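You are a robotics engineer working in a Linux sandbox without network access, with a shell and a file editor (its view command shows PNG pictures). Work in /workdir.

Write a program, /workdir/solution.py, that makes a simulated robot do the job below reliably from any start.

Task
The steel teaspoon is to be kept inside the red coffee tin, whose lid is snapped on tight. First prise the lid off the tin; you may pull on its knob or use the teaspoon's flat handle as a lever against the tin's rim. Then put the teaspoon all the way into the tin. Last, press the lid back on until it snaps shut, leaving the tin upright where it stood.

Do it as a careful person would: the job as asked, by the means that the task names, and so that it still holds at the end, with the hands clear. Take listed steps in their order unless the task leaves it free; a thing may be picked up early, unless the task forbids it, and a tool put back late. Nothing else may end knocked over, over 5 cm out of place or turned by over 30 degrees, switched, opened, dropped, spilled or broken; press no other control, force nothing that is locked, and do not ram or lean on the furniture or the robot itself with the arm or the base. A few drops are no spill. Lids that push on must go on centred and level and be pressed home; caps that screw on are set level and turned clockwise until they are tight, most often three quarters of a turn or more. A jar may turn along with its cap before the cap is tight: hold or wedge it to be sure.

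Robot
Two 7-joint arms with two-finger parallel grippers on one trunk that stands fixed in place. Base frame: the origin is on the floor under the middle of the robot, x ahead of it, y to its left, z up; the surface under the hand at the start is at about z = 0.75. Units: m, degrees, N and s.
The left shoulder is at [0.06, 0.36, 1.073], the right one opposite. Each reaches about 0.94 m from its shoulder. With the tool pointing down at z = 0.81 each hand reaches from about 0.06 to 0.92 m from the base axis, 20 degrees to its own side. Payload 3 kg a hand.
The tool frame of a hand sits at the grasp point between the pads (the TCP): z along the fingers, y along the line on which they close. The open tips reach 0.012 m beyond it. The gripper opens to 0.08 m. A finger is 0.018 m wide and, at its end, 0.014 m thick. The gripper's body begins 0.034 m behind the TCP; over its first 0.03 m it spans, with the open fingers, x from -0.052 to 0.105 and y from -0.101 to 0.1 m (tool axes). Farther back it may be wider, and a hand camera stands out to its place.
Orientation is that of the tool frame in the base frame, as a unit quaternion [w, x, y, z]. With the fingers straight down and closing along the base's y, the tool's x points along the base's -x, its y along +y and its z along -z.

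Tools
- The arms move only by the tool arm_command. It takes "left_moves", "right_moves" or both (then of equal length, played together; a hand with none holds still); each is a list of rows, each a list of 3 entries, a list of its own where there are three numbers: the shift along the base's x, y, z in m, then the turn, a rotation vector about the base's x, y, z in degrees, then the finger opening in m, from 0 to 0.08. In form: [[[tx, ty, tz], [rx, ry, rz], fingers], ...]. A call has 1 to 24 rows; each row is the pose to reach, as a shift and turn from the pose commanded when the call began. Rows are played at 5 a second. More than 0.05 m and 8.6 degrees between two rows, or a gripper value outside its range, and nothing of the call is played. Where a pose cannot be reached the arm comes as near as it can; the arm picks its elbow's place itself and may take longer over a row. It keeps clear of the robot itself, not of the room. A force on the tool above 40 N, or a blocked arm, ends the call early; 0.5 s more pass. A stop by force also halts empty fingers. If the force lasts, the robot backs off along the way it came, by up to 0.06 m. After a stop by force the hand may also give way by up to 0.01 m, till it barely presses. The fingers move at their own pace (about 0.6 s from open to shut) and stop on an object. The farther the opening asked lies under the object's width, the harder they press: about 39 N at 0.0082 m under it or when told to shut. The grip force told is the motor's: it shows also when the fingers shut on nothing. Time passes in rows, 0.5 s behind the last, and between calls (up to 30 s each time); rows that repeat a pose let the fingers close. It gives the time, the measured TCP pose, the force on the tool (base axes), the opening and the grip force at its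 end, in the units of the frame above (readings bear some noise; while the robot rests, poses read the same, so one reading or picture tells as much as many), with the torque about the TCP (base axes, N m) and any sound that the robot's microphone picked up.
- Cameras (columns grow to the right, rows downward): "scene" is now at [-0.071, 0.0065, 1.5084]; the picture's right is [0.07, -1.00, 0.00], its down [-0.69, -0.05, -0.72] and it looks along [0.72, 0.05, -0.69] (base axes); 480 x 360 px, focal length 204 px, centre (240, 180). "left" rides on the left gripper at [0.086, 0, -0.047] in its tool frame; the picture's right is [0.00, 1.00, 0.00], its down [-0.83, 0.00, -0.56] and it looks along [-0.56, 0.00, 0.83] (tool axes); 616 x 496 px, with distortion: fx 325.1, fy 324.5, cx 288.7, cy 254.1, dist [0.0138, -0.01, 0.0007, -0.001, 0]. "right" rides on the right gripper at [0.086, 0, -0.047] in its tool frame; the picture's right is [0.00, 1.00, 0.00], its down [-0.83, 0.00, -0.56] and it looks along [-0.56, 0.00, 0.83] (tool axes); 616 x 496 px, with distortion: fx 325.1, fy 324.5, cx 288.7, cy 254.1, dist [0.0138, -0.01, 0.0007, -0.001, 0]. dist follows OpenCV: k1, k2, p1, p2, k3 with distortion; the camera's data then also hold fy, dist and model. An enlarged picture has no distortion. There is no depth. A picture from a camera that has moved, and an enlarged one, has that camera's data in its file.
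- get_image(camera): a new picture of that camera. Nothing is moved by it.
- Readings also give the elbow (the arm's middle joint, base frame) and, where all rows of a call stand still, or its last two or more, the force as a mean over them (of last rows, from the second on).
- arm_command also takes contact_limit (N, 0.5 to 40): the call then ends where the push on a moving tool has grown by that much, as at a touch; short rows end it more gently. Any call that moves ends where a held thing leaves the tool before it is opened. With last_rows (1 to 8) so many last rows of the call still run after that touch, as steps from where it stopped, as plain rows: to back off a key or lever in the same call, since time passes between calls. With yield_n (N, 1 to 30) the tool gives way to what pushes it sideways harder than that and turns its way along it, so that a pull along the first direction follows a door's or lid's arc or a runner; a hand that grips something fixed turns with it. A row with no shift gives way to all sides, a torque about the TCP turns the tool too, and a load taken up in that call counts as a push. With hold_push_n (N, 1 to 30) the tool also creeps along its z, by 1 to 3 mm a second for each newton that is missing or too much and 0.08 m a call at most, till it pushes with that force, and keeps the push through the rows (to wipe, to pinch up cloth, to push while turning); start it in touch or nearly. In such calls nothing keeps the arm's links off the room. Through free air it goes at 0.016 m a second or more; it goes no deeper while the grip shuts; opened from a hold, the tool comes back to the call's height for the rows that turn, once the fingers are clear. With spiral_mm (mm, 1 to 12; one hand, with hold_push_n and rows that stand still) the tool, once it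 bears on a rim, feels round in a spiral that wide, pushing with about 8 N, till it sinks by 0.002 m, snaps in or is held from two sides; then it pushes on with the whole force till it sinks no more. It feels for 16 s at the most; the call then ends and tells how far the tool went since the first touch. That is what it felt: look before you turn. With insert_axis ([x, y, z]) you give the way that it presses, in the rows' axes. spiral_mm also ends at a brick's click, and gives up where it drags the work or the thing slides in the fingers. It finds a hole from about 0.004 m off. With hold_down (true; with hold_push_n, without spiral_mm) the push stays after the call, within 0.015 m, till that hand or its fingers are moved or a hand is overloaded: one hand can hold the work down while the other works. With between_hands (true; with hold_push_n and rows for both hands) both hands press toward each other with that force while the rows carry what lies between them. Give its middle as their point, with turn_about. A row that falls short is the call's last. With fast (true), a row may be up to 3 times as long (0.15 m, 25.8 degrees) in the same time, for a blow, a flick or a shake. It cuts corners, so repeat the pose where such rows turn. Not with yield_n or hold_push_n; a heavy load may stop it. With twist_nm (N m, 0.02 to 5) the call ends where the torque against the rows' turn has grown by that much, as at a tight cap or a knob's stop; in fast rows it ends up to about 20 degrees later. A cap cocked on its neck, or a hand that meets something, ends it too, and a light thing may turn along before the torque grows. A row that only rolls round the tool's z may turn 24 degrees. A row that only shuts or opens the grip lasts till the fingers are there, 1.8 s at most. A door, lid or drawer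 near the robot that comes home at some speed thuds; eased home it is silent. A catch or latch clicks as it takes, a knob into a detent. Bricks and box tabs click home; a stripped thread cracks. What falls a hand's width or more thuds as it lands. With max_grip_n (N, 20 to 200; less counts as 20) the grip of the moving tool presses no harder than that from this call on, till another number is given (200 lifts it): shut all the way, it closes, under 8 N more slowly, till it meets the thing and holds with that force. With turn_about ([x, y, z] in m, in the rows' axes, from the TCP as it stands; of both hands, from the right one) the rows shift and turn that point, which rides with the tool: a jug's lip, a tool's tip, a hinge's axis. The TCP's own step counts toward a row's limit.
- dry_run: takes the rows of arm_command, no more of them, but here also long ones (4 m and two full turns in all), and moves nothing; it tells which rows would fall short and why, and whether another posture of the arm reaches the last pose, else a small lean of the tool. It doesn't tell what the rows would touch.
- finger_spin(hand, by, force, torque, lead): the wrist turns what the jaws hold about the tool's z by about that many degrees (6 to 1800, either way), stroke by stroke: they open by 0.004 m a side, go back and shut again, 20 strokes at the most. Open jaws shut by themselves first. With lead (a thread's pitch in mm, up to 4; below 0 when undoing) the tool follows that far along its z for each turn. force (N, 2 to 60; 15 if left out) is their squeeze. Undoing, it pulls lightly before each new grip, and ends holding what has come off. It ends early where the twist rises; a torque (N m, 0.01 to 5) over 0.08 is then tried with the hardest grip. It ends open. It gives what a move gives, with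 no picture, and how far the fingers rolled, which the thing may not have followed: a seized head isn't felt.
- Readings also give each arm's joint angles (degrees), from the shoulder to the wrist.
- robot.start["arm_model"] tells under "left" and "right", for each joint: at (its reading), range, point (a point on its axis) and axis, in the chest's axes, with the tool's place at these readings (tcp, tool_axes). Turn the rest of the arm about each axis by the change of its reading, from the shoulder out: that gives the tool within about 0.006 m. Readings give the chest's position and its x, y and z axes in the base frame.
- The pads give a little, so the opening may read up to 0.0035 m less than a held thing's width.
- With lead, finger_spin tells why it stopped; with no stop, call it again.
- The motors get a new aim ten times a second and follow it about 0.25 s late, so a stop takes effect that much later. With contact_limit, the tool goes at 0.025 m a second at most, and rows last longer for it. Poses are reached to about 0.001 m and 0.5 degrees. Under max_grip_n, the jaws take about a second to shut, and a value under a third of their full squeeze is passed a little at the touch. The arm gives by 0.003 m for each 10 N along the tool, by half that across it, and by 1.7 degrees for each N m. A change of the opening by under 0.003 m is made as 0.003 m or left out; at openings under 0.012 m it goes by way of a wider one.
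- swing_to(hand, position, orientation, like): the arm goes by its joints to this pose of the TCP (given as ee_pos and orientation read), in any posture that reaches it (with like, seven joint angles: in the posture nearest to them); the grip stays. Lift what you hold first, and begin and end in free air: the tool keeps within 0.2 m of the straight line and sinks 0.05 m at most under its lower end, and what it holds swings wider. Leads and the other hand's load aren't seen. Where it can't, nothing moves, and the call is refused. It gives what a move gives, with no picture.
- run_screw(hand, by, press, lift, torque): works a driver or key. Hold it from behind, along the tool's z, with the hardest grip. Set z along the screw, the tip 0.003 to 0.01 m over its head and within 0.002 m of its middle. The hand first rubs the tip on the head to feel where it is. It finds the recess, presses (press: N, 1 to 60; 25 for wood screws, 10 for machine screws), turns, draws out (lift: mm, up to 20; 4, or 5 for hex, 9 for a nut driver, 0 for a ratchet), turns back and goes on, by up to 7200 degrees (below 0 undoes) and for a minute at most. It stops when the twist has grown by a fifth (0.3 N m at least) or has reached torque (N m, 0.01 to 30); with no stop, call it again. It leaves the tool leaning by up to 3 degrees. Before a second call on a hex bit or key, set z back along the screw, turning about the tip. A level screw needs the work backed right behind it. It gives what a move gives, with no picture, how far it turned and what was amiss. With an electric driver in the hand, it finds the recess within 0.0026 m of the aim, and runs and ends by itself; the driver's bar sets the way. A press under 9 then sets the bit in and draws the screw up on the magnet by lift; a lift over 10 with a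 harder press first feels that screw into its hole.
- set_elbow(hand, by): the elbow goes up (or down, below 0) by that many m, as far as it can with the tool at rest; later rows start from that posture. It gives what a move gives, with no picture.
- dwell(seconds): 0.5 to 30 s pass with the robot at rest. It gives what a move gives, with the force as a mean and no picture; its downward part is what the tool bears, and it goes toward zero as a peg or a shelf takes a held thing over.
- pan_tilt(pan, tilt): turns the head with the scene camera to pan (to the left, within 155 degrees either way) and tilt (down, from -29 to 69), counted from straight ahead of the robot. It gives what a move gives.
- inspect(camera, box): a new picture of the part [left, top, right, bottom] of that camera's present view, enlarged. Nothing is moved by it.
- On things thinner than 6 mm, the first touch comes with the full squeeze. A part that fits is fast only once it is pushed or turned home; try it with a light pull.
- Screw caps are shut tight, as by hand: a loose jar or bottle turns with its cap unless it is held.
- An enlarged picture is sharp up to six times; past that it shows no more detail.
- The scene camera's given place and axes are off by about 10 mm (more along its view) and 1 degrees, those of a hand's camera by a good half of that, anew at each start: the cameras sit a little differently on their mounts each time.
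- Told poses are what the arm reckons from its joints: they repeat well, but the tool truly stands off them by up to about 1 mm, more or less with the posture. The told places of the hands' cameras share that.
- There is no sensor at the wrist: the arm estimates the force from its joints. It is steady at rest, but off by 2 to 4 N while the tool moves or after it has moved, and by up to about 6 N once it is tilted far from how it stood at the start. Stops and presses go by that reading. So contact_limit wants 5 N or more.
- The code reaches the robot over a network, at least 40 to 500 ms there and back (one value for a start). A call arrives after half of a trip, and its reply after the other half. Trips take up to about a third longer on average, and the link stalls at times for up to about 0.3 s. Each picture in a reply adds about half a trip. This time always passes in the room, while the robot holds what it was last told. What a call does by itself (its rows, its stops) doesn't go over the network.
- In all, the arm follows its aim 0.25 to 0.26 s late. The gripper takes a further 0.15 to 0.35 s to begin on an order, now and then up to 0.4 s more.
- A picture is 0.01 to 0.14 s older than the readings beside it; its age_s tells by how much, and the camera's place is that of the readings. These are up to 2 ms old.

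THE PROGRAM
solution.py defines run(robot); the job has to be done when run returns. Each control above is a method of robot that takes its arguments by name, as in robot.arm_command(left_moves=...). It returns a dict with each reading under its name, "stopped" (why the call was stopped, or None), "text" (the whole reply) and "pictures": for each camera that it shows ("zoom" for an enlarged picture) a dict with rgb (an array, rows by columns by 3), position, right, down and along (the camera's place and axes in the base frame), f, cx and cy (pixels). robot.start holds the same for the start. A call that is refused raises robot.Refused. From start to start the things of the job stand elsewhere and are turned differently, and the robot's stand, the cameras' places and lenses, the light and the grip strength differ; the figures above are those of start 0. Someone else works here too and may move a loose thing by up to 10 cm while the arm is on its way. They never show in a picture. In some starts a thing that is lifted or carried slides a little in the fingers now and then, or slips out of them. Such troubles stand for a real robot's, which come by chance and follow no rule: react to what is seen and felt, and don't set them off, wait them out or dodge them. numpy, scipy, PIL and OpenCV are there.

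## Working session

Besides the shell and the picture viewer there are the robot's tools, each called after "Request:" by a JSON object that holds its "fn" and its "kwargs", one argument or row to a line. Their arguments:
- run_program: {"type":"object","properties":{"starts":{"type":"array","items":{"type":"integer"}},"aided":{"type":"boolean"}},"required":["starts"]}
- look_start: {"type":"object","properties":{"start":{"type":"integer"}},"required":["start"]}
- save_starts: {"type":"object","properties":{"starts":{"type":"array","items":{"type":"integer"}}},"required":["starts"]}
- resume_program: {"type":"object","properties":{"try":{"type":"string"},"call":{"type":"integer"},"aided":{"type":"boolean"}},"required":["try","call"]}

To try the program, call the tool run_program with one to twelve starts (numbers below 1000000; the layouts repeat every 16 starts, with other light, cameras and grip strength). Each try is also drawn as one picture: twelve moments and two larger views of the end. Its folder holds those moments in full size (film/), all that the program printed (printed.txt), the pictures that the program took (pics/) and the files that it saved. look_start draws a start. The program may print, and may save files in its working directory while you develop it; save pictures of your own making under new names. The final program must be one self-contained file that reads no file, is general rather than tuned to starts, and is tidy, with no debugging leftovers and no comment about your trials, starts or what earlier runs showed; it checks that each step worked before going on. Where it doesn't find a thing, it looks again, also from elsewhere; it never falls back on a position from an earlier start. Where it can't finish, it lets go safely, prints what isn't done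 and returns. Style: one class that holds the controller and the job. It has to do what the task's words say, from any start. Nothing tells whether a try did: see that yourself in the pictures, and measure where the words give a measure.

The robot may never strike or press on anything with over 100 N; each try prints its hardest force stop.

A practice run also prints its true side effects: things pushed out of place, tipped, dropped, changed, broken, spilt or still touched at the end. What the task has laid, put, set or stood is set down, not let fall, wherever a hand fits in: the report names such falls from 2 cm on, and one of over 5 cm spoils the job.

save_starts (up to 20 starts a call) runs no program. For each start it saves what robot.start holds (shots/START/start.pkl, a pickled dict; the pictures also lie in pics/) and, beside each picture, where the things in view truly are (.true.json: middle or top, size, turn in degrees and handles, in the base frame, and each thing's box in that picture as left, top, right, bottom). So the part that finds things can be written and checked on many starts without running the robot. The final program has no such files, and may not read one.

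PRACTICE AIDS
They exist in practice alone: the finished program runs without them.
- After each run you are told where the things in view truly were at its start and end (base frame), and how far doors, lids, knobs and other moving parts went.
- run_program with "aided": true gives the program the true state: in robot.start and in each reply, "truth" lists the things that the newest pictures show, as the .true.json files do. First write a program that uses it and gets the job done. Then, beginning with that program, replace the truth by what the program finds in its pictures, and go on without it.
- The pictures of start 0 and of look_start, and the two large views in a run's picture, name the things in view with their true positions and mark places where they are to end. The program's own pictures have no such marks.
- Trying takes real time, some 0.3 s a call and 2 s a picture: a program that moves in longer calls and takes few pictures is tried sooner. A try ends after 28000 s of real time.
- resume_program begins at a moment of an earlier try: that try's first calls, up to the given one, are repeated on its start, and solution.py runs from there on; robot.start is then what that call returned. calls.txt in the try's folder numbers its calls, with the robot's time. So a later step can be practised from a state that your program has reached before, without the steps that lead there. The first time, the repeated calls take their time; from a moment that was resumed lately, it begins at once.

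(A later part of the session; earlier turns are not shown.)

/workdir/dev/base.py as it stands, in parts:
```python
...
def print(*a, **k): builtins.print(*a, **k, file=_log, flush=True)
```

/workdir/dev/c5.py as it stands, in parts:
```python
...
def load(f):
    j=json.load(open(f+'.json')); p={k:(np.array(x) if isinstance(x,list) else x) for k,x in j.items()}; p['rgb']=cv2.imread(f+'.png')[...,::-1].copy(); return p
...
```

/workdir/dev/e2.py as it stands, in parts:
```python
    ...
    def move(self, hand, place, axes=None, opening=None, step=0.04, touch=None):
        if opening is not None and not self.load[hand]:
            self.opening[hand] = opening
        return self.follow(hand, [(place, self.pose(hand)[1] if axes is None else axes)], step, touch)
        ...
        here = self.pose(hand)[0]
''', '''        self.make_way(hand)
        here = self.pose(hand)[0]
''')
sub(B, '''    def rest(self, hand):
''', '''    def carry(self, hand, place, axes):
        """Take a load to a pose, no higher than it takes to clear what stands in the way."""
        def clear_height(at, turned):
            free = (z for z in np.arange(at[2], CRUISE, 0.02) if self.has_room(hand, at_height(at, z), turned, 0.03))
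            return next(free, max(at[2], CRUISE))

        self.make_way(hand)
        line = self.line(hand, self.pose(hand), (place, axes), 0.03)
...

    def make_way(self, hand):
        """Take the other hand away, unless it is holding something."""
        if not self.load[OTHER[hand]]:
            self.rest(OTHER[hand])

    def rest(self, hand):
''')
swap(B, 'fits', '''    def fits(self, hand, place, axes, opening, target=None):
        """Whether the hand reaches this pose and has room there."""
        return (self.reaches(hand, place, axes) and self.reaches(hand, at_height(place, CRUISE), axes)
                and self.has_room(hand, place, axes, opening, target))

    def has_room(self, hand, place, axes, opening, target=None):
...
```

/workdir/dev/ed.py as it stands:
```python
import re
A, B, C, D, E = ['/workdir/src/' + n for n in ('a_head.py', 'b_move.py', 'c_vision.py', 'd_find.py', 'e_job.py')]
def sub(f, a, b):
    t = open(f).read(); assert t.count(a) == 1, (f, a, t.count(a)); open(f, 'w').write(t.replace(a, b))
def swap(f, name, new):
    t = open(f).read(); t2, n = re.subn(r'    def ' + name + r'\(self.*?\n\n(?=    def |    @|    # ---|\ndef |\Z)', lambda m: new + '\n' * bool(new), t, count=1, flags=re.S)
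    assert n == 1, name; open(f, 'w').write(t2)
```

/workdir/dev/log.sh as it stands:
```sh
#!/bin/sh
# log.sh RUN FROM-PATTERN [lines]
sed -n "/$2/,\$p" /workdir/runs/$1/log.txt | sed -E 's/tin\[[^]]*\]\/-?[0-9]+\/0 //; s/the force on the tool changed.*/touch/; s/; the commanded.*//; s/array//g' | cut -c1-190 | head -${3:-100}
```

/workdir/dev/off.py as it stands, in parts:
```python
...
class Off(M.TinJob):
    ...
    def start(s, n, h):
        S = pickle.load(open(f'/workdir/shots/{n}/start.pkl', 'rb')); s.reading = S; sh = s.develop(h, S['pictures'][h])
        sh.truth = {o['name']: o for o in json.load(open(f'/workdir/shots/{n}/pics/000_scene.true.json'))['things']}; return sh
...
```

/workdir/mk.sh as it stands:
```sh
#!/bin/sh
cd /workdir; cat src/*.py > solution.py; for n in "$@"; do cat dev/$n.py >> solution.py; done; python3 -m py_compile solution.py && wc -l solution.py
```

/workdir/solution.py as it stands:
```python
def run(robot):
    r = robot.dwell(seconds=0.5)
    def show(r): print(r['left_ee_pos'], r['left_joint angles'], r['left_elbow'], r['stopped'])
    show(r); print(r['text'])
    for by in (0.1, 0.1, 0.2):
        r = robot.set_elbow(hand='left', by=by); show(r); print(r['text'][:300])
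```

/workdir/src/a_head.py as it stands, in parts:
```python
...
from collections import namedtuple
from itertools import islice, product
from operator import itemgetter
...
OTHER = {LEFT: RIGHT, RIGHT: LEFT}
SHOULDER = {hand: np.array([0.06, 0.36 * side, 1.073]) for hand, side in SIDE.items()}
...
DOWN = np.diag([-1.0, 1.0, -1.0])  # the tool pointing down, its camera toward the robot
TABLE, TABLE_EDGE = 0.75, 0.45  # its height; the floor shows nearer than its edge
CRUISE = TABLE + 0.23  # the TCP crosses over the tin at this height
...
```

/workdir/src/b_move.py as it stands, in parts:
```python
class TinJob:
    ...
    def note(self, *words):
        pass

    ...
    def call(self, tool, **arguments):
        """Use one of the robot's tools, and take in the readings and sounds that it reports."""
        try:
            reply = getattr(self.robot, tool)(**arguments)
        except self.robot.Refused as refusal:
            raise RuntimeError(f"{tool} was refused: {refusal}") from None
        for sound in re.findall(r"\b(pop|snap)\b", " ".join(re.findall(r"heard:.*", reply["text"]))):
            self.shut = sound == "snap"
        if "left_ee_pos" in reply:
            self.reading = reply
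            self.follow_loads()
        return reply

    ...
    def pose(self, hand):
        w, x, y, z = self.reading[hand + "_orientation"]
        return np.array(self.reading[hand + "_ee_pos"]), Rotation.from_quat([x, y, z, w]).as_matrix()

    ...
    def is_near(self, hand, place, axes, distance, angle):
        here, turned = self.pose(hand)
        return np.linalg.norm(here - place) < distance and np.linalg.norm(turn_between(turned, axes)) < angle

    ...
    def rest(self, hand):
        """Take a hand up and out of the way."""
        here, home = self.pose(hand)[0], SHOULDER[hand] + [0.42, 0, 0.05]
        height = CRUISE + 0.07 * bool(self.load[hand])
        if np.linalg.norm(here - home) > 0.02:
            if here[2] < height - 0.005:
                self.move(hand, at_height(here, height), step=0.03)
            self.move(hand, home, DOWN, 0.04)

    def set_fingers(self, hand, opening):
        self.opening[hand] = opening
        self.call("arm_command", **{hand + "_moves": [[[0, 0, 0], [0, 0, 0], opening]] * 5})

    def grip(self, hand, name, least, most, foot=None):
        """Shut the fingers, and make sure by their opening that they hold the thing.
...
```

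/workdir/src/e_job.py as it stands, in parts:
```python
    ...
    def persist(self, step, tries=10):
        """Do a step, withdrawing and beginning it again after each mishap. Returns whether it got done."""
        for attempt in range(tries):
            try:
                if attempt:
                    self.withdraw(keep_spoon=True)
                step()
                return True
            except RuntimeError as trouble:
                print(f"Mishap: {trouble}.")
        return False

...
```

```bash
cd /workdir && python3 - <<'EOF'
import pickle, glob, numpy as np
np.set_printoptions(precision=2, suppress=True, linewidth=170)
S=pickle.load(open('shots/0/start.pkl','rb'))
print(S['arm_model']['left']['range'])
for run in ('012_start16','012_start17','012_start19','012_start22','012_start24', '014_start23', '018_start30'):
    print(run)
    for f in sorted(glob.glob(f'runs/{run}/s*.pkl')):
        r = pickle.load(open(f,'rb')); R = r['read']; h = r['cam']
        print(' ', f[-7:-4], h[0], np.array(R[h+'_ee_pos']), np.round(R[h+'_joint angles']).astype(int), np.array(R[h+'_elbow']))
EOF
```

```text
[[-164.0, 164.0], [-99.0, 99.0], [-164.0, 164.0], [6.0, 174.0], [-164.0, 164.0], [-33.0, 179.0], [-209.0, 119.0]]
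012_start16
  001 l [0.56 0.24 1.12] [  7  -8   6 120   1  68  12] [0.09 0.35 1.4 ]
  002 r [ 0.5  -0.15  1.18] [ 16 -14   8 119   2  76  24] [ 0.06 -0.35  1.4 ]
  003 l [0.48 0.36 1.12] [  2 -25  -2 136  -1  68   0] [0.   0.36 1.39]
  004 r [ 0.48 -0.36  1.12] [  7 -25  -6 136  -3  69   2] [ 0.   -0.38  1.39]
  005 r [ 0.69 -0.11  1.09] [18 23  4 84 -2 73  1] [ 0.25 -0.29  1.33]
  006 r [ 0.84 -0.03  0.99] [21 56  4 49 -4 57  2] [ 0.35 -0.25  1.18]
  007 r [ 0.84 -0.04  0.91] [20 60  4 54 -4 48  1] [ 0.35 -0.25  1.16]
  008 r [ 0.84 -0.04  0.95] [20 57  4 54 -4 51  1] [ 0.35 -0.25  1.18]
  009 r [ 0.72 -0.24  0.86] [  2  31   8 114   3  16 -17] [ 0.29 -0.34  1.3 ]
  010 r [ 0.8  -0.05  0.98] [  -4   43   33   87  -40   28 -156] [ 0.33 -0.34  1.26]
  011 l [0.72 0.21 1.09] [ 9 24  5 84 -2 73  2] [0.26 0.32 1.33]
  012 l [0.81 0.19 0.84] [  9  56   6  66  -6  58 -18] [0.36 0.3  1.18]
  013 l [0.81 0.19 0.76] [  9  64   6  63  -7  53 -17] [0.38 0.3  1.14]
  014 r [ 0.8  -0.05  1.04] [15 39 10 72 -8 49  4] [ 0.31 -0.28  1.27]
  015 r [ 0.8  -0.05  0.98] [  -7   44   37   86  -45   29 -154] [ 0.33 -0.35  1.25]
  016 r [ 0.69 -0.1   1.09] [ 9 24 16 84 -6 72  4] [ 0.25 -0.3   1.33]
  017 r [ 0.66 -0.25  1.09] [  0  10  11 103  -2  67   1] [ 0.2  -0.35  1.37]
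  018 r [ 0.72 -0.24  0.87] [  2  31   8 114 -12  18   8] [ 0.29 -0.34  1.3 ]
  019 r [ 0.72 -0.24  0.79] [  4  41   6 110 -13  12   9] [ 0.33 -0.34  1.26]
  020 r [ 0.72 -0.24  0.83] [  3  36   7 112 -12  15   8] [ 0.31 -0.34  1.28]
  021 r [ 0.84 -0.03  0.95] [ 16  57  12  55 -12  51   4] [ 0.35 -0.26  1.18]
  022 r [ 0.84 -0.04  0.94] [ 15  59  13  52 -11  52   3] [ 0.36 -0.26  1.17]
  023 r [ 0.69 -0.1   1.09] [11 24 14 84 -6 73  3] [ 0.25 -0.3   1.33]
012_start17
  001 l [0.57 0.11 1.18] [ 22   1   5 102   0  78  26] [0.14 0.32 1.39]
  002 r [ 0.43 -0.29  1.14] [  5 -33   5 141   3  72   8] [-0.05 -0.36  1.38]
  003 l [0.48 0.36 1.12] [ 10 -25  -9 136  -4  68   3] [0.01 0.38 1.39]
  004 r [ 0.48 -0.36  1.12] [  1 -24  -1 136   0  68   0] [ 0.01 -0.36  1.4 ]
  005 r [ 0.69 -0.11  1.09] [14 24 10 83 -4 73  3] [ 0.25 -0.3   1.33]
  006 r [ 0.85 -0.12  0.99] [13 55  7 50 -6 64  2] [ 0.35 -0.28  1.19]
  007 r [ 0.85 -0.12  0.91] [13 58  6 55 -6 56  2] [ 0.36 -0.28  1.17]
  008 r [ 0.85 -0.12  0.95] [13 56  6 54 -6 59  2] [ 0.36 -0.28  1.18]
  009 r [ 0.72 -0.32  0.86] [ -3  32   7 110  -1  28 -13] [ 0.3  -0.36  1.3 ]
  010 r [ 0.8  -0.14  0.98] [ -12   38   32   94  -39   24 -156] [ 0.32 -0.37  1.28]
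  011 l [ 0.53 -0.01  1.09] [ 28   8  10 105  -2  67   1] [0.17 0.29 1.37]
  012 l [ 0.58 -0.05  0.84] [ 27  38  12 101 -11  43 -51] [0.28 0.23 1.27]
  013 l [ 0.58 -0.05  0.76] [ 28  46  11  98 -13  36 -51] [0.3  0.21 1.23]
  014 r [ 0.81 -0.14  1.04] [ 8 34 12 81 -8 46  5] [ 0.3  -0.31  1.29]
  015 r [ 0.8  -0.14  0.98] [ -16   41   38   93  -46   26 -151] [ 0.32 -0.38  1.27]
  016 r [ 0.71 -0.17  1.09] [ 2 24 18 84 -8 73  4] [ 0.26 -0.33  1.33]
  017 r [ 0.66 -0.32  1.09] [ -8   9  12 105  -2  66   1] [ 0.19 -0.36  1.37]
  018 r [ 0.72 -0.32  0.87] [ -7  31  11 110 -11  27   7] [ 0.29 -0.37  1.3 ]
  019 r [ 0.72 -0.32  0.79] [ -5  40   8 109 -13  20  10] [ 0.33 -0.37  1.26]
  020 r [ 0.72 -0.32  0.83] [ -6  36   9 110 -12  23   9] [ 0.31 -0.37  1.28]
  021 r [ 0.85 -0.12  0.95] [  9  56  14  55 -13  58   5] [ 0.36 -0.29  1.19]
  022 r [ 0.85 -0.12  0.94] [ 10  58  13  52 -13  60   5] [ 0.36 -0.29  1.17]
  023 r [ 0.71 -0.17  1.09] [ 4 24 16 84 -6 73  4] [ 0.26 -0.32  1.33]
012_start19
  001 l [0.49 0.23 1.17] [  8 -20   8 126   3  75  15] [0.02 0.35 1.4 ]
  002 r [ 0.48 -0.18  1.17] [ 13 -18   9 123   3  75  21] [ 0.04 -0.35  1.4 ]
  003 l [0.48 0.36 1.12] [  2 -24  -2 136  -1  68   0] [0.   0.36 1.4 ]
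  004 r [ 0.48 -0.36  1.12] [  5 -24  -4 136  -2  68   2] [ 0.01 -0.37  1.4 ]
  005 r [ 0.69 -0.11  1.09] [16 24  6 83 -3 73  2] [ 0.25 -0.29  1.33]
  006 r [ 0.69 -0.04  0.99] [21 32  8 85 -5 63  3] [ 0.28 -0.26  1.3 ]
  007 r [ 0.69 -0.03  0.91] [21 38  8 88 -6 55  3] [ 0.3  -0.26  1.27]
  008 r [ 0.69 -0.03  0.95] [21 35  8 87 -5 59  3] [ 0.29 -0.26  1.28]
  009 r [ 0.63 -0.06  1.09] [18 17 10 93 -3 70  2] [ 0.22 -0.29  1.35]
  010 r [ 0.69 -0.03  0.99] [20 33 10 84 -6 63  3] [ 0.28 -0.27  1.29]
  011 r [ 0.69 -0.03  0.91] [20 38  9 88 -7 55  4] [ 0.3  -0.26  1.27]
  012 r [ 0.69 -0.03  0.95] [20 36  9 86 -6 59  4] [ 0.29 -0.26  1.28]
  013 r [ 0.56 -0.24  0.86] [  7  15   6 135  -3  31 -12] [ 0.22 -0.33  1.36]
  014 r [ 0.64 -0.06  0.98] [   7   17   18  124  -21    9 -164] [ 0.22 -0.31  1.35]
  015 l [0.58 0.11 1.09] [ 14   5  11 110  -1  66   1] [0.16 0.32 1.38]
  016 l [0.64 0.09 0.84] [   7   32   16  118  -23   19 -162] [0.29 0.31 1.3 ]
  017 l [0.64 0.09 0.76] [  12   42   10  114  -26   12 -159] [0.32 0.29 1.25]
  018 r [ 0.65 -0.05  1.04] [ 13  13  15 113  -5  34   4] [ 0.2  -0.31  1.36]
  019 r [ 0.64 -0.06  0.99] [ -15   21   40  121  -43   14 -149] [ 0.24 -0.35  1.35]
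  020 r [ 0.63 -0.06  1.09] [ 6 18 25 93 -8 71  6] [ 0.23 -0.31  1.35]
  021 r [ 0.5  -0.25  1.09] [ -4 -18  16 134   6  62  -5] [ 0.04 -0.34  1.4 ]
  022 r [ 0.56 -0.24  0.87] [ -3  15  16 135  -8  31   5] [ 0.22 -0.34  1.36]
  023 r [ 0.56 -0.24  0.79] [ -1  25  13 133 -14  22  10] [ 0.27 -0.35  1.32]
  024 r [ 0.56 -0.24  0.83] [ -3  20  15 135 -12  26   8] [ 0.25 -0.35  1.34]
  025 r [ 0.68 -0.03  0.95] [ 10  35  21  89 -14  58   8] [ 0.3  -0.29  1.29]
  026 r [ 0.69 -0.03  0.94] [ 11  38  21  85 -15  61   8] [ 0.3  -0.28  1.27]
  027 r [ 0.63 -0.06  1.09] [ 7 17 23 94 -7 69  5] [ 0.22 -0.31  1.35]
012_start22
  001 l [0.5  0.24 1.1 ] [  6 -18   9 133   3  65  13] [0.04 0.35 1.4 ]
  002 r [ 0.56 -0.19  1.19] [ 14  -7   5 109   1  78  18] [ 0.1  -0.34  1.4 ]
  003 l [0.48 0.36 1.12] [  0 -25   0 136   0  68   0] [0.   0.36 1.39]
  004 r [ 0.48 -0.36  1.12] [  6 -25  -6 136  -2  68   2] [ 0.   -0.37  1.4 ]
  005 r [ 0.69 -0.11  1.09] [17 24  5 83 -3 74  2] [ 0.25 -0.29  1.33]
  006 r [ 0.82 -0.02  0.99] [21 54  5 51 -5 61  2] [ 0.34 -0.24  1.19]
  007 r [ 0.82 -0.02  0.91] [21 58  5 55 -5 53  2] [ 0.35 -0.24  1.17]
  008 r [ 0.82 -0.02  0.95] [21 56  5 54 -5 56  2] [ 0.34 -0.24  1.18]
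  009 r [ 0.7  -0.22  0.86] [  6  30   6 114  -1  22 -12] [ 0.29 -0.33  1.3 ]
  010 r [ 0.78 -0.04  0.98] [  -3   40   32   92  -39   25 -156] [ 0.32 -0.33  1.27]
  011 l [0.49 0.16 1.09] [ 12 -14  12 131   3  63  -2] [0.06 0.34 1.4 ]
  012 l [0.54 0.14 0.84] [  17   20    7  131   -4   29 -100] [0.23 0.3  1.34]
  013 l [0.55 0.13 0.76] [ 18  32   5 128  -8  21 -98] [0.28 0.28 1.3 ]
  014 r [ 0.78 -0.04  1.04] [16 36 11 78 -9 48  4] [ 0.3  -0.28  1.28]
  015 r [ 0.78 -0.04  0.98] [  -8   42   38   90  -46   28 -152] [ 0.32 -0.34  1.26]
  016 r [ 0.68 -0.08  1.09] [10 24 18 83 -8 74  4] [ 0.25 -0.3   1.33]
  017 r [ 0.64 -0.23  1.09] [  0   8  12 106  -2  67   1] [ 0.18 -0.34  1.38]
  018 r [ 0.7  -0.22  0.87] [  2  30  10 114 -11  22   8] [ 0.29 -0.34  1.31]
  019 r [ 0.7  -0.22  0.79] [  5  39   6 112 -14  16  10] [ 0.32 -0.33  1.27]
  020 r [ 0.7  -0.22  0.83] [  3  34   9 113 -12  19   8] [ 0.3  -0.34  1.29]
  021 r [ 0.82 -0.02  0.95] [ 16  53  13  60 -13  52   5] [ 0.35 -0.26  1.2 ]
  022 r [ 0.82 -0.02  0.94] [ 17  57  13  56 -13  55   5] [ 0.35 -0.25  1.18]
  023 r [ 0.68 -0.08  1.09] [12 24 15 84 -6 73  4] [ 0.25 -0.3   1.33]
012_start24
  001 l [0.55 0.24 1.16] [  8 -10   6 116   1  74  13] [0.09 0.35 1.4 ]
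  002 r [ 0.47 -0.26  1.14] [  6 -24   7 134   3  71  11] [ 0.   -0.36  1.39]
  003 l [0.48 0.36 1.12] [  2 -24  -2 136  -1  68   1] [0.   0.37 1.4 ]
  004 r [ 0.48 -0.36  1.12] [  1 -24  -1 136   0  68   0] [ 0.01 -0.36  1.4 ]
  005 r [ 0.69 -0.11  1.09] [13 24 10 84 -4 73  2] [ 0.25 -0.3   1.33]
  006 r [ 0.79 -0.13  0.99] [13 49  8 57 -6 75  2] [ 0.34 -0.28  1.22]
  007 r [ 0.79 -0.13  0.91] [13 52  7 62 -6 66  2] [ 0.35 -0.28  1.2 ]
  008 r [ 0.79 -0.13  0.95] [13 50  7 61 -6 70  2] [ 0.34 -0.28  1.21]
  009 r [ 0.68 -0.32  0.86] [ -1  28   5 112  -4  40 -12] [ 0.28 -0.36  1.31]
  010 r [ 0.75 -0.14  0.98] [ -10   28   27  108  -34   16 -155] [ 0.28 -0.36  1.32]
  011 l [0.7  0.21 1.09] [ 9 20  5 89 -2 71  1] [0.24 0.32 1.34]
  012 l [0.76 0.2  0.84] [  -8   50   27   83  -26   53 -184] [0.35 0.36 1.22]
  013 l [0.76 0.2  0.76] [  -6   58   25   80  -29   48 -184] [0.37 0.36 1.17]
  014 r [ 0.75 -0.14  1.04] [ 6 24 13 97 -8 40  5] [ 0.26 -0.32  1.33]
  015 r [ 0.75 -0.14  0.98] [ -20   32   40  107  -47   21 -148] [ 0.29 -0.39  1.31]
  016 r [ 0.71 -0.15  1.09] [ 2 25 20 83 -8 74  5] [ 0.26 -0.32  1.33]
  017 r [ 0.62 -0.32  1.09] [ -9   2  13 114  -1  65   0] [ 0.15 -0.36  1.39]
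  018 r [ 0.68 -0.32  0.87] [ -8  29  12 111  -9  41   6] [ 0.28 -0.37  1.31]
  019 r [ 0.68 -0.32  0.79] [ -7  37  11 110 -11  33   7] [ 0.32 -0.38  1.27]
  020 r [ 0.68 -0.32  0.83] [ -8  33  12 111 -10  36   6] [ 0.3  -0.38  1.29]
  021 r [ 0.79 -0.12  0.95] [  8  49  16  64 -12  67   5] [ 0.34 -0.3   1.22]
  022 r [ 0.79 -0.13  0.94] [  8  50  15  64 -13  66   6] [ 0.35 -0.3   1.22]
  023 r [ 0.71 -0.15  1.09] [ 4 24 17 84 -7 73  4] [ 0.26 -0.32  1.33]
014_start23
  001 l [0.63 0.2  1.16] [11  5  5 99  0 76 16] [0.17 0.33 1.38]
  002 r [ 0.47 -0.28  1.2 ] [  5 -25   4 126   2  79   9] [ 0.   -0.36  1.39]
  003 l [0.48 0.36 1.12] [  4 -25  -4 136  -2  68   1] [0.   0.37 1.4 ]
  004 r [ 0.48 -0.36  1.12] [  2 -24  -2 136  -1  68   0] [ 0.   -0.36  1.39]
  005 r [ 0.69 -0.11  1.09] [14 24  9 84 -4 73  2] [ 0.25 -0.3   1.33]
  006 r [ 0.45 -0.1   1.09] [ 18 -15  14 132   4  63  -4] [ 0.05 -0.34  1.4 ]
  007 r [ 0.67 -0.11  0.99] [14 24 10 97 -5 59  3] [ 0.26 -0.3   1.33]
  008 r [ 0.67 -0.11  0.91] [ 14  30   9 101  -6  49   4] [ 0.28 -0.29  1.31]
  009 r [ 0.67 -0.11  0.95] [ 14  27  10 100  -5  53   3] [ 0.27 -0.3   1.32]
  010 r [ 0.62 -0.14  1.09] [-36  17  64 104 -17  69  11] [ 0.21 -0.37  1.36]
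  011 r [0.48 0.17 1.09] [  8  37  60  82 -32  79  18] [ 0.27 -0.26  1.3 ]
  012 l [0.6  0.13 1.09] [ 26   6  -3 108   0  66   0] [0.16 0.31 1.38]
  013 l [0.65 0.11 0.84] [ 23  35   0 105   1  40 -48] [0.29 0.26 1.29]
  014 l [0.65 0.11 0.76] [ 23  44   0 103   0  34 -49] [0.32 0.25 1.24]
  015 r [ 0.63 -0.13  1.04] [-10   6  32 123  -6  32   4] [ 0.17 -0.34  1.38]
  016 r [ 0.63 -0.13  0.99] [ -35   17   53  130  -50   11 -142] [ 0.21 -0.39  1.36]
  017 r [ 0.62 -0.14  1.09] [-19  11  44 105  -8  67   6] [ 0.19 -0.35  1.37]
  018 r [0.49 0.17 1.09] [ 13  33  51  82 -26  77  15] [ 0.26 -0.25  1.31]
  019 l [0.6  0.27 0.86] [ -9  21  18 126  -3  36   5] [0.25 0.37 1.34]
  020 l [0.6  0.27 0.79] [ -4  29  12 126 -11  28  13] [0.28 0.36 1.31]
  021 r [ 0.56 -0.12  1.03] [  -6   10   14  130   86   74 -138] [ 0.19 -0.35  1.37]
  022 r [ 0.56 -0.04  1.04] [  -1   10   19  127   92   67 -136] [ 0.2  -0.34  1.37]
  023 r [ 0.6  -0.32  0.86] [  3  20   5 126 -35  43 -54] [ 0.24 -0.34  1.34]
  024 r [ 0.6  -0.32  0.87] [  1  18   3 129  -2  33   2] [ 0.23 -0.35  1.35]
  025 r [ 0.6  -0.32  0.79] [  2  28   2 128  -3  24   2] [ 0.28 -0.35  1.31]
  026 r [ 0.6  -0.32  0.83] [  1  23   3 129  -2  28   2] [ 0.26 -0.35  1.33]
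  027 r [ 0.67 -0.11  0.95] [ 12  26  11 102  -6  51   4] [ 0.26 -0.3   1.32]
  028 r [ 0.67 -0.11  0.94] [ 12  27  11 102  -6  51   4] [ 0.27 -0.3   1.32]
  029 r [ 0.62 -0.13  1.09] [ 11   9  12 105  -2  67   2] [ 0.18 -0.32  1.37]
018_start30
  001 l [0.48 0.36 1.12] [ 32 -28 -28 136 -13  70  12] [0.01 0.44 1.39]
  002 r [ 0.48 -0.36  1.12] [-66 -45  53 134  35  80 -30] [ 0.04 -0.16  1.33]
  003 l [0.48 0.36 1.12] [ 32 -28 -28 136 -13  70  12] [0.01 0.44 1.39]
  004 r [ 0.48 -0.36  1.12] [-66 -45  53 134  35  80 -30] [ 0.04 -0.16  1.33]
  005 r [ 0.67 -0.05  1.09] [-105  -44  109   81   41   83  -22] [ 0.2  -0.15  1.28]
  006 r [ 0.53 -0.09  1.09] [-62 -33  80 117  35  72 -25] [ 0.06 -0.18  1.34]
  007 r [ 0.69 -0.11  1.09] [-111  -43  111   81   40   84  -21] [ 0.22 -0.17  1.28]
  008 r [ 0.54 -0.04  0.87] [-88 -37 123 128  91  33 -48] [ 0.12 -0.13  1.3 ]
  009 r [ 0.55 -0.02  0.87] [-90 -44 120 114  49  54 -41] [ 0.13 -0.11  1.27]
  010 r [ 0.54 -0.02  0.79] [-95 -51 128 113  58  47 -46] [ 0.15 -0.09  1.23]
  011 l [0.56 0.12 1.02] [ 111  -52  -95  134   47   34 -123] [0.23 0.57 1.26]
  012 l [0.56 0.04 1.04] [ 122  -53  -93  130   52   27 -121] [0.27 0.53 1.26]
```

```bash
cd /workdir/dev && cat > e5.py <<'EOF'
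from ed import *
sub(B, '''        try:
            reply = getattr(self.robot, tool)(**arguments)
        except self.robot.Refused as refusal:
            raise RuntimeError(f"{tool} was refused: {refusal}") from None
''', '''        reply = getattr(self.robot, tool)(**arguments)
''')
sub(E, 'except RuntimeError as trouble:', 'except (RuntimeError, self.robot.Refused) as trouble:')
sub(A, 'from itertools', 'from contextlib import suppress\nfrom itertools')
sub(A, "TABLE, TABLE_EDGE =", "HOME, HOME_JOINTS = np.array([0.42, 0.0, 0.05]), [0, -25, 0, 136, 0, 68, 0]  # a hand's rest, from its shoulder\nTABLE, TABLE_EDGE =")
swap(B, 'make_way', '''    def make_way(self, hand):
        """Before a long move: take the other hand away if it is empty, and unwind this arm if need be."""
        if not self.load[OTHER[hand]]:
            self.rest(OTHER[hand])
        if self.is_wound(hand):
            self.rest(hand)

    def is_wound(self, hand):
        """Whether the shoulder or the forearm has turned far toward the end of its range."""
        joints = self.reading[hand + "_joint angles"]
        return abs(joints[0]) > 60 or abs(joints[4]) > 120
''')
swap(B, 'rest', '''    def rest(self, hand):
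        """Take a hand up and out of the way."""
        here, home = self.pose(hand)[0], SHOULDER[hand] + HOME
        height = CRUISE + 0.07 * bool(self.load[hand])
        if not self.is_near(hand, home, DOWN, 0.02, 10):
            with suppress(RuntimeError if self.is_wound(hand) else ()):
                pass
''') if False else None
sub(B, '''SHOULDER[hand] + [0.42, 0, 0.05]''', '''SHOULDER[hand] + HOME''')
sub(B, '''            self.move(hand, home, DOWN, 0.04)
''', '''            self.move(hand, home, DOWN, 0.04)
        if self.is_wound(hand):
            self.note("unwind", hand, self.reading[hand + "_joint angles"])
            with suppress(self.robot.Refused):
                self.call("swing_to", hand=hand, position=home.tolist(), orientation=[0, 0, 1, 0], like=HOME_JOINTS)
            self.note("unwound", hand, self.reading[hand + "_joint angles"])
''')
EOF
python3 e5.py; cd ..; ./mk.sh wrap resume
```

```text
1215 solution.py
```

Request:
{"fn": "resume_program", "kwargs": {
  "try": "014_start30",
  "call": 52,
  "aided": true
}}

```text
start 30: the program ran to its end; ended at 491 s after 181 calls; force stops 0; side effects: none; picture: runs/020_start30/film.png
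truly, at the start (base frame, m): red coffee tin middle [0.758, -0.005, 0.817], turned 66.0 degrees; teaspoon middle [0.698, 0.17, 0.757], turned 142.0 degrees; coffee tin lid middle [0.758, -0.005, 0.893], turned 66.0 degrees
truly, at the end (base frame, m): red coffee tin middle [0.758, -0.005, 0.817], turned 67.0 degrees; teaspoon middle [0.75, -0.013, 0.815], turned 39.0 degrees
truly, parts that move: gas knob turns from 0 (shut) to 120 (open) degrees: 0 at the start, 0 to 0 on the way, 0 at the end
Mishap: the spoon slipped out of the right hand.
The spoon is in the shut tin.
t=491 calls=178 shots=40 cpu=15
```

```bash
cd /workdir && dev/log.sh 020_start30 'take_lid' 170 | cut -c1-170
```

```text
      take_lid t=122 #9
         turn_lid_over t=122 #9
            approach t=122 #9 lid
                 . shot 8 right #12 [ 0.5765 -0.0555  0.8781] oon[0.684, 0.056, 0.758]/32/176 lid[0.58, -0.061, 0.772]/-159/180
                 . lid (([ 0.5802, -0.061 ,  0.7897]), ([ 0.0082, -0.005 , -1.    ])) 0.9274
                 . shot 9 right #16 [ 0.606  -0.1073  0.8646] oon[0.684, 0.056, 0.758]/32/176 lid[0.58, -0.061, 0.772]/-159/180
                 . lid (([ 0.5804, -0.0596,  0.7899]), ([ 0.007 , -0.0074, -0.9999])) 0.93
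                 . shot 10 right #19 [ 0.6078 -0.1065  0.7903] oon[0.684, 0.056, 0.758]/32/176 lid[0.579, -0.061, 0.772]/-159/177
                 . lid (([ 0.5808, -0.0606,  0.7927]), ([-0.0338,  0.0323, -0.9989])) 0.963
            grip t=138 #19 right lid 0.0006 0.01
              . width 0.0019
            approach t=148 #22 lid
                 . shot 11 left #25 [0.5543 0.1159 1.026 ] oon[0.684, 0.056, 0.758]/32/176 lid[0.559, 0.023, 1.046]/-134/103
                 . held lid [ 0.5576 -0.0003  1.0542] [ 0.0086  0.9741 -0.2258] 0.9016
                 . shot 12 left #28 [0.558  0.0412 1.0439] oon[0.684, 0.056, 0.758]/32/176 lid[0.559, 0.022, 1.046]/-134/103
                 . held lid [ 0.5578 -0.0027  1.054 ] [ 0.0169  0.9813 -0.1918] 0.8505
            grip t=160 #28 left lid 0.014 0.026
              . width 0.0195
            set_down t=168 #31 left
                 . #39 stopped in row 8 (left hand): touch
              . shot 13 left #42 [ 0.6615 -0.1999  0.8651] oon[0.684, 0.056, 0.758]/32/176 lid[0.662, -0.201, 0.772]/14/0
              . lid (([ 0.6606, -0.2   ,  0.7492]), ([-0.0006, -0.0034,  1.    ])) 0.9194
         approach t=196 #42 lid
              . shot 14 right #48 [ 0.6612 -0.2002  0.8665] oon[0.684, 0.056, 0.758]/32/176 lid[0.662, -0.201, 0.772]/14/0
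              . lid (([ 0.6622, -0.2014,  0.7493]), ([-0.0056,  0.0019,  1.    ])) 0.9299
              . shot 15 right #51 [ 0.6612 -0.2012  0.7923] oon[0.684, 0.056, 0.758]/32/176 lid[0.662, -0.201, 0.772]/14/0
              . lid (([ 0.6624, -0.201 ,  0.7492]), ([0.0102, 0.0091, 0.9999])) 0.9047
         grip t=215 #51 right lid 0.014 0.026
           . width 0.0191
           . shot 16 right #54 [ 0.6612 -0.2008  0.8264] oon[0.684, 0.056, 0.758]/32/176 lid[0.662, -0.2, 0.806]/14/4
           . held lid [ 0.662  -0.1982  0.784 ] [ 0.0351 -0.0503  0.9981] 0.9662
      set_down t=221 #54 right
           . #56 stopped in row 10 (right hand): touch
        . shot 17 right #59 [ 0.6377 -0.1999  0.8625] oon[0.684, 0.056, 0.758]/32/176 lid[0.639, -0.2, 0.772]/-16/0
        . lid (([ 0.6385, -0.1996,  0.7496]), ([ 0.0026, -0.0037,  1.    ])) 0.9521
   take_spoon t=231 #59
      search t=231 #59 spoon
           . shot 18 left #63 [0.6318 0.0784 1.0899] oon[0.684, 0.056, 0.758]/32/176 lid[0.639, -0.2, 0.772]/-16/0
           . spoon 0.9196 [ 0.6846  0.0541 32.     -1.    ]
      approach t=239 #63 spoon
           . shot 19 left #66 [0.6345 0.0238 0.838 ] oon[0.684, 0.056, 0.758]/32/176 lid[0.639, -0.2, 0.772]/-16/0
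           . spoon 0.945 [ 0.6886  0.0576 31.     -1.    ]
           . shot 20 left #69 [0.6394 0.0276 0.7643] oon[0.684, 0.056, 0.758]/32/176 lid[0.639, -0.2, 0.772]/-16/0
           . still 0.0
      grip t=250 #69 left spoon 0.0006 0.025299999999999996
        . width 0.0084
      set_down t=254 #71 left
           . #73 stopped in row 9 (left hand): touch
      search t=263 #75 spoon
           . shot 21 left #79 [0.5316 0.1167 1.0904] oon[0.581, 0.088, 0.758]/21/176 lid[0.639, -0.2, 0.772]/-16/0
           . spoon 0.8922 [ 0.5806  0.0854 21.     -1.    ]
      approach t=270 #79 spoon
           . shot 22 left #83 [0.5803 0.0855 0.8386] oon[0.581, 0.088, 0.758]/21/176 lid[0.639, -0.2, 0.772]/-16/0
           . spoon 0.9272 [ 0.5748  0.0874 21.5    -1.    ]
           . shot 23 left #86 [0.5748 0.0883 0.763 ] oon[0.581, 0.088, 0.758]/21/176 lid[0.639, -0.2, 0.772]/-16/0
           . still 0.0
      grip t=286 #86 left spoon 0.0006 0.020200000000000003
        . width 0.0055
   pass_spoon t=291 #88
        . pass [0.58 0.1  0.85]
      grip t=310 #94 right spoon 0.0006 0.012
        . width 0.0023
   lower_spoon t=323 #99
        . #100 stopped in row 6 (right hand): the held thing left the tool
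        . !!! the spoon slipped out of the right hand ('left', ([0.4797, 0.36  , 1.1234]), 0.0399) ('right', ([0.5806, 0.05  , 1.042 ]), 0.0)
withdraw t=325 #100
stow_spoon t=328 #101
   open_tin t=328 #101
      search t=328 #101 tin
           . shot 24 right #103 [ 0.6673 -0.0526  1.0901] oon[0.534, 0.237, 0.757]/-89/0 lid[0.639, -0.2, 0.772]/-16/0
      search t=331 #103 lid
           . shot 25 right #105 [ 0.5801 -0.2167  1.0905] oon[0.534, 0.237, 0.757]/-89/0 lid[0.639, -0.2, 0.772]/-16/0
           . lid (([ 0.6394, -0.2015,  0.7478]), ([-0.0007,  0.0047,  1.    ])) 0.9105
     . shot 26 right #109 [ 0.714  -0.0295  0.9846] oon[0.534, 0.237, 0.757]/-89/0 lid[0.639, -0.2, 0.772]/-16/0
     . in tin 0.0
   take_spoon t=343 #109
      search t=343 #109 spoon
           . shot 27 left #113 [0.5264 0.1176 1.0906] oon[0.534, 0.237, 0.757]/-89/0 lid[0.639, -0.2, 0.772]/-16/0
           . spoon 0.999 [  0.5346   0.2352 -87.5      1.    ]
      approach t=355 #113 spoon
           . shot 28 left #117 [0.5344 0.2356 0.8376] oon[0.534, 0.237, 0.757]/-89/0 lid[0.639, -0.2, 0.772]/-16/0
           . spoon 1.0 [  0.5333   0.2379 -90.       1.    ]
           . shot 29 left #120 [0.5334 0.2378 0.7625] oon[0.534, 0.237, 0.757]/-89/0 lid[0.639, -0.2, 0.772]/-16/0
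           . still 0.0
      grip t=369 #120 left spoon 0.0006 0.019799999999999998
        . width 0.005
   pass_spoon t=374 #122
        . pass [0.58 0.1  0.85]
      grip t=388 #127 right spoon 0.0006 0.012
        . width 0.0023
   lower_spoon t=403 #132
        . shot 30 right #135 [ 0.7176 -0.0272  1.0417] oon[0.732, -0.014, 0.987]/26/89 lid[0.639, -0.2, 0.772]/-16/0
        . #138 stopped in row 12 (right hand): touch
        . let go [0.0009 0.0008 0.0044]
     . shot 31 right #144 [ 0.7139 -0.0283  0.9847] oon[0.751, -0.013, 0.815]/39/82 lid[0.639, -0.2, 0.772]/-16/0
     . in tin 0.1003
close_tin t=432 #144
   search t=432 #144 tin
        . shot 32 right #147 [ 0.6669 -0.053   1.0894] oon[0.751, -0.013, 0.815]/39/82 lid[0.639, -0.2, 0.772]/-16/0
   search t=440 #147 lid
        . shot 33 right #149 [ 0.5811 -0.2181  1.0896] oon[0.751, -0.013, 0.815]/39/82 lid[0.639, -0.2, 0.772]/-16/0
        . lid (([ 0.6395, -0.2015,  0.7477]), ([0.0123, 0.0068, 0.9999])) 0.906
   take_lid t=442 #149
      approach t=442 #149 lid
           . shot 34 right #152 [ 0.6399 -0.2013  0.8646] oon[0.751, -0.013, 0.815]/39/82 lid[0.639, -0.2, 0.772]/-16/0
           . lid (([ 0.639 , -0.2   ,  0.7491]), ([-0.0073,  0.0033,  1.    ])) 0.9275
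           . shot 35 right #155 [ 0.6387 -0.1991  0.7923] oon[0.751, -0.013, 0.815]/39/82 lid[0.639, -0.2, 0.772]/-16/0
           . lid (([ 0.6395, -0.1994,  0.749 ]), ([0.0042, 0.0082, 1.    ])) 0.9063
      grip t=451 #155 right lid 0.014 0.026
        . width 0.0193
        . shot 36 right #158 [ 0.6386 -0.1996  0.8266] oon[0.751, -0.013, 0.815]/39/82 lid[0.639, -0.199, 0.806]/-16/0
        . held lid [ 0.6393 -0.1994  0.7838] [0.0156 0.0126 0.9998] 0.9692
   seat_lid t=456 #158
        . shot 37 right #162 [ 0.7557 -0.0088  0.9534] oon[0.751, -0.013, 0.815]/39/82 lid[0.757, -0.01, 0.934]/-6/6
        . held lid [ 0.7593 -0.0115  0.9111] [-0.0573  0.0893  0.9944] 0.9563
        . seat [  1.2076  -6.0943 161.1447] [-3.2813  5.1187 56.9723]
        . shot 38 right #164 [ 0.757  -0.0068  0.9397] oon[0.751, -0.013, 0.815]/39/82 lid[0.758, -0.007, 0.92]/-6/2
        . held lid [ 0.7586 -0.0071  0.8972] [-0.0214  0.0323  0.9992] 0.954
        . seat [  0.6731  -1.6398 147.1703] [-1.2247  1.8515 57.2528]
        . shot 39 right #166 [ 0.7568 -0.0062  0.9386] oon[0.751, -0.013, 0.815]/39/82 lid[0.757, -0.006, 0.919]/-6/0
        . held lid [ 0.7578 -0.0056  0.8959] [-0.0004  0.0002  1.    ] 0.9523
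        . seat [ -0.2573  -0.0126 145.9018] [-0.0247  0.0106 57.2958]
        . #168 heard: snap
        . pressed [  0.9625   0.2046 120.2012] True
   press_lid t=473 #169 15
        . #173 stopped in row 9 (right hand): touch
        . press [ 0.2828 -0.7802 -0.2   ] True
   search t=483 #174 tin
        . shot 40 right #177 [ 0.6662 -0.0519  1.0897] oon[0.75, -0.013, 0.815]/39/82 lid[0.758, -0.005, 0.893]/-6/0
withdraw t=487 #177
```

View /workdir/runs/020_start30/film.png

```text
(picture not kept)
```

```bash
cd /workdir && ./mk.sh wrap
```

```text
1204 solution.py
```

Request:
{"fn": "run_program", "kwargs": {
  "starts": [25,27,28,29,31,32,33,34,35,36,37,38],
  "aided": true
}}

```text
start 25: the program ran to its end; ended at 225 s after 103 calls; force stops 0; side effects: none; picture: runs/021_start25/film.png
truly, at the start (base frame, m): red coffee tin middle [0.84, -0.155, 0.817], turned -179.0 degrees; teaspoon middle [0.625, 0.001, 0.757], turned -134.0 degrees; coffee tin lid middle [0.84, -0.155, 0.893], turned -179.0 degrees
truly, at the end (base frame, m): red coffee tin middle [0.84, -0.155, 0.817], turned -179.0 degrees; teaspoon middle [0.838, -0.152, 0.806], turned 32.0 degrees
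truly, parts that move: gas knob turns from 0 (shut) to 120 (open) degrees: 0 at the start, 0 to 0 on the way, 0 at the end; igniter button slides from 0 (shut) to 4 (open) mm: -0 at the start, -0 to -0 on the way, -0 at the end
Mishap: the spoon slipped out of the left hand.
The spoon is in the shut tin.
t=225 calls=103 shots=27 cpu=8

start 27: the program ran to its end; ended at 166 s after 101 calls; force stops 0; side effects: none; picture: runs/021_start27/film.png
truly, at the start (base frame, m): red coffee tin middle [0.697, -0.052, 0.817], turned -151.0 degrees; teaspoon middle [0.508, 0.042, 0.757], turned 123.0 degrees; coffee tin lid middle [0.697, -0.052, 0.893], turned -151.0 degrees; mug middle [0.8, 0.35, 0.797], turned -160.0 degrees
truly, at the end (base frame, m): red coffee tin middle [0.697, -0.052, 0.817], turned -151.0 degrees; teaspoon middle [0.698, -0.053, 0.806], turned 50.0 degrees; coffee tin lid middle [0.697, -0.052, 0.893], turned -133.0 degrees
truly, parts that move: gas knob turns from 0 (shut) to 120 (open) degrees: 0 at the start, 0 to 0 on the way, 0 at the end; igniter button slides from 0 (shut) to 4 (open) mm: -0 at the start, -0 to -0 on the way, -0 at the end
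Mishap: the spoon is not where it was.
The spoon is in the shut tin.
t=166 calls=101 shots=27 cpu=8

start 28: the program ran to its end; ended at 162 s after 104 calls; force stops 0; side effects: none; picture: runs/021_start28/film.png
truly, at the start (base frame, m): red coffee tin middle [0.634, -0.173, 0.817], turned 24.0 degrees; teaspoon middle [0.559, 0.148, 0.757], turned -34.0 degrees; coffee tin lid middle [0.634, -0.173, 0.893], turned 24.0 degrees
truly, at the end (base frame, m): red coffee tin middle [0.634, -0.173, 0.817], turned 24.0 degrees; teaspoon middle [0.625, -0.175, 0.814], turned 22.0 degrees; coffee tin lid middle [0.635, -0.173, 0.892], turned 9.0 degrees
truly, parts that move: gas knob turns from 0 (shut) to 120 (open) degrees: 0 at the start, 0 to 0 on the way, 0 at the end; igniter button slides from 0 (shut) to 4 (open) mm: -0 at the start, -0 to -0 on the way, -0 at the end
Mishap: the lid slipped out of the right hand.
The spoon is in the shut tin.
t=162 calls=104 shots=28 cpu=7

start 29: the program ran to its end; ended at 202 s after 122 calls; force stops 0; side effects: none; picture: runs/021_start29/film.png
truly, at the start (base frame, m): red coffee tin middle [0.755, -0.028, 0.817], turned 74.0 degrees; teaspoon middle [0.633, 0.073, 0.757], turned -91.0 degrees; coffee tin lid middle [0.755, -0.028, 0.893], turned 74.0 degrees
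truly, at the end (base frame, m): red coffee tin middle [0.755, -0.028, 0.817], turned 74.0 degrees; teaspoon middle [0.755, -0.026, 0.807], turned -1.0 degrees
truly, parts that move: gas knob turns from 0 (shut) to 120 (open) degrees: 0 at the start, 0 to 0 on the way, 0 at the end; igniter button slides from 0 (shut) to 4 (open) mm: -0 at the start, -0 to -0 on the way, -0 at the end
Mishap: the spoon slipped out of the left hand.
Mishap: the spoon is not where it was.
The spoon is in the shut tin.
t=202 calls=122 shots=32 cpu=9

start 31: the program ran to its end; ended at 152 s after 89 calls; force stops 0; side effects: none; picture: runs/021_start31/film.png
truly, at the start (base frame, m): red coffee tin middle [0.639, -0.115, 0.817], turned 154.0 degrees; teaspoon middle [0.513, 0.065, 0.757], turned 96.0 degrees; coffee tin lid middle [0.639, -0.115, 0.893], turned 154.0 degrees
truly, at the end (base frame, m): red coffee tin middle [0.639, -0.115, 0.817], turned 154.0 degrees; teaspoon middle [0.635, -0.126, 0.815], turned 41.0 degrees; coffee tin lid middle [0.639, -0.115, 0.893], turned 171.0 degrees
truly, parts that move: gas knob turns from 0 (shut) to 120 (open) degrees: 0 at the start, 0 to 0 on the way, 0 at the end; igniter button slides from 0 (shut) to 4 (open) mm: -0 at the start, -0 to -0 on the way, -0 at the end
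Mishap: the tin is not where it was.
The spoon is in the shut tin.
t=152 calls=89 shots=25 cpu=6

start 32: the program ran to its end; ended at 146 s after 80 calls; force stops 0; side effects: none; picture: runs/021_start32/film.png
truly, at the start (base frame, m): red coffee tin middle [0.844, -0.033, 0.817], turned -160.0 degrees; teaspoon middle [0.803, 0.192, 0.757], turned 145.0 degrees; coffee tin lid middle [0.844, -0.033, 0.893], turned -160.0 degrees
truly, at the end (base frame, m): red coffee tin middle [0.844, -0.033, 0.817], turned -160.0 degrees; teaspoon middle [0.803, 0.192, 0.757], turned 145.0 degrees
Mishap: the tin is not where it was.
Mishap: the tin is not where it was.
Mishap: the tin is not where it was.
Mishap: the tin is not where it was.
Mishap: the tin is not where it was.
Mishap: the tin is not where it was.
Mishap: the tin is not where it was.
Mishap: the tin is not where it was.
Mishap: the tin is not where it was.
Mishap: the tin is not where it was.
Not done: the spoon is not in the tin, and the lid is on.
t=146 calls=80 shots=32 cpu=9

start 33: the program ran to its end; ended at 154 s after 85 calls; force stops 0; side effects: none; picture: runs/021_start33/film.png
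truly, at the start (base frame, m): red coffee tin middle [0.849, -0.125, 0.817], turned -160.0 degrees; teaspoon middle [0.579, -0.048, 0.757], turned 84.0 degrees
truly, at the end (base frame, m): red coffee tin middle [0.849, -0.125, 0.817], turned -160.0 degrees; teaspoon middle [0.836, -0.122, 0.815], turned 25.0 degrees
truly, parts that move: gas knob turns from 0 (shut) to 120 (open) degrees: 0 at the start, 0 to 0 on the way, 0 at the end; igniter button slides from 0 (shut) to 4 (open) mm: -0 at the start, -0 to -0 on the way, -0 at the end
The spoon is in the shut tin.
t=154 calls=85 shots=22 cpu=5

start 34: the program ran to its end; ended at 230 s after 119 calls; force stops 0; side effects: none; picture: runs/021_start34/film.png
truly, at the start (base frame, m): red coffee tin middle [0.77, -0.003, 0.817], turned 33.0 degrees; teaspoon middle [0.559, 0.118, 0.757], turned 122.0 degrees; coffee tin lid middle [0.77, -0.003, 0.893], turned 33.0 degrees
truly, at the end (base frame, m): red coffee tin middle [0.77, -0.003, 0.817], turned 33.0 degrees; teaspoon middle [0.762, -0.009, 0.807], turned 124.0 degrees
truly, parts that move: gas knob turns from 0 (shut) to 120 (open) degrees: 0 at the start, 0 to 0 on the way, 0 at the end
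Mishap: the spoon is not where it was.
Mishap: the spoon slipped out of the left hand.
The spoon is in the shut tin.
t=230 calls=119 shots=32 cpu=10

start 35: the program ran to its end; ended at 207 s after 105 calls; force stops 0; side effects: none; picture: runs/021_start35/film.png
truly, at the start (base frame, m): red coffee tin middle [0.687, -0.034, 0.817], turned 179.0 degrees; teaspoon middle [0.638, 0.092, 0.757], turned -22.0 degrees; coffee tin lid middle [0.687, -0.034, 0.893], turned 179.0 degrees
truly, at the end (base frame, m): red coffee tin middle [0.687, -0.034, 0.817], turned 179.0 degrees; teaspoon middle [0.687, -0.034, 0.806], turned 51.0 degrees
Mishap: the spoon is not where it was.
The spoon is in the shut tin.
t=207 calls=105 shots=27 cpu=8

start 36: the program ran to its end; ended at 171 s after 103 calls; force stops 0; side effects: none; picture: runs/021_start36/film.png
truly, at the start (base frame, m): red coffee tin middle [0.776, -0.119, 0.817], turned 176.0 degrees; teaspoon middle [0.591, 0.087, 0.757], turned 78.0 degrees; coffee tin lid middle [0.776, -0.119, 0.893], turned 176.0 degrees
truly, at the end (base frame, m): red coffee tin middle [0.776, -0.119, 0.817], turned 176.0 degrees; teaspoon middle [0.763, -0.124, 0.816], turned 24.0 degrees; coffee tin lid middle [0.776, -0.119, 0.893], turned -170.0 degrees
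truly, parts that move: gas knob turns from 0 (shut) to 120 (open) degrees: 0 at the start, 0 to 0 on the way, 0 at the end; igniter button slides from 0 (shut) to 4 (open) mm: -0 at the start, -0 to -0 on the way, -0 at the end
Mishap: the spoon is not where it was.
The spoon is in the shut tin.
t=171 calls=103 shots=28 cpu=8

start 37: the program ran to its end; ended at 123 s after 65 calls; force stops 0; side effects: none; picture: runs/021_start37/film.png
truly, at the start (base frame, m): red coffee tin middle [0.857, -0.034, 0.817], turned -65.0 degrees; teaspoon middle [0.558, 0.044, 0.757], turned -100.0 degrees
truly, at the end (base frame, m): red coffee tin middle [0.857, -0.034, 0.817], turned -65.0 degrees; teaspoon middle [0.558, 0.044, 0.757], turned -100.0 degrees
Mishap: the tin is not where it was.
Mishap: the tin is not where it was.
Mishap: the tin is not where it was.
Mishap: the tin is not where it was.
Mishap: the tin is not where it was.
Mishap: the tin is not where it was.
Mishap: the tin is not where it was.
Mishap: the tin is not where it was.
Mishap: the tin is not where it was.
Mishap: the tin is not where it was.
Not done: the spoon is not in the tin, and the lid is on.
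t=123 calls=65 shots=27 cpu=7

start 38: the program ran to its end; ended at 306 s after 168 calls; force stops 0; side effects: none; picture: runs/021_start38/film.png
truly, at the start (base frame, m): red coffee tin middle [0.821, -0.022, 0.817], turned 67.0 degrees; teaspoon middle [0.544, 0.136, 0.757], turned 51.0 degrees; coffee tin lid middle [0.821, -0.022, 0.893], turned 67.0 degrees
truly, at the end (base frame, m): red coffee tin middle [0.821, -0.022, 0.817], turned 67.0 degrees; teaspoon middle [0.805, -0.034, 0.819], turned 42.0 degrees
truly, parts that move: gas knob turns from 0 (shut) to 120 (open) degrees: 0 at the start, 0 to 0 on the way, 0 at the end; igniter button slides from 0 (shut) to 4 (open) mm: -0 at the start, -0 to -0 on the way, -0 at the end
Mishap: the lid slipped out of the right hand.
Mishap: the right hand did not get the spoon.
Mishap: the spoon is not where it was.
Mishap: the spoon slipped out of the left hand.
Mishap: the spoon slipped out of the left hand.
The spoon is in the shut tin.
t=306 calls=168 shots=43 cpu=14
```

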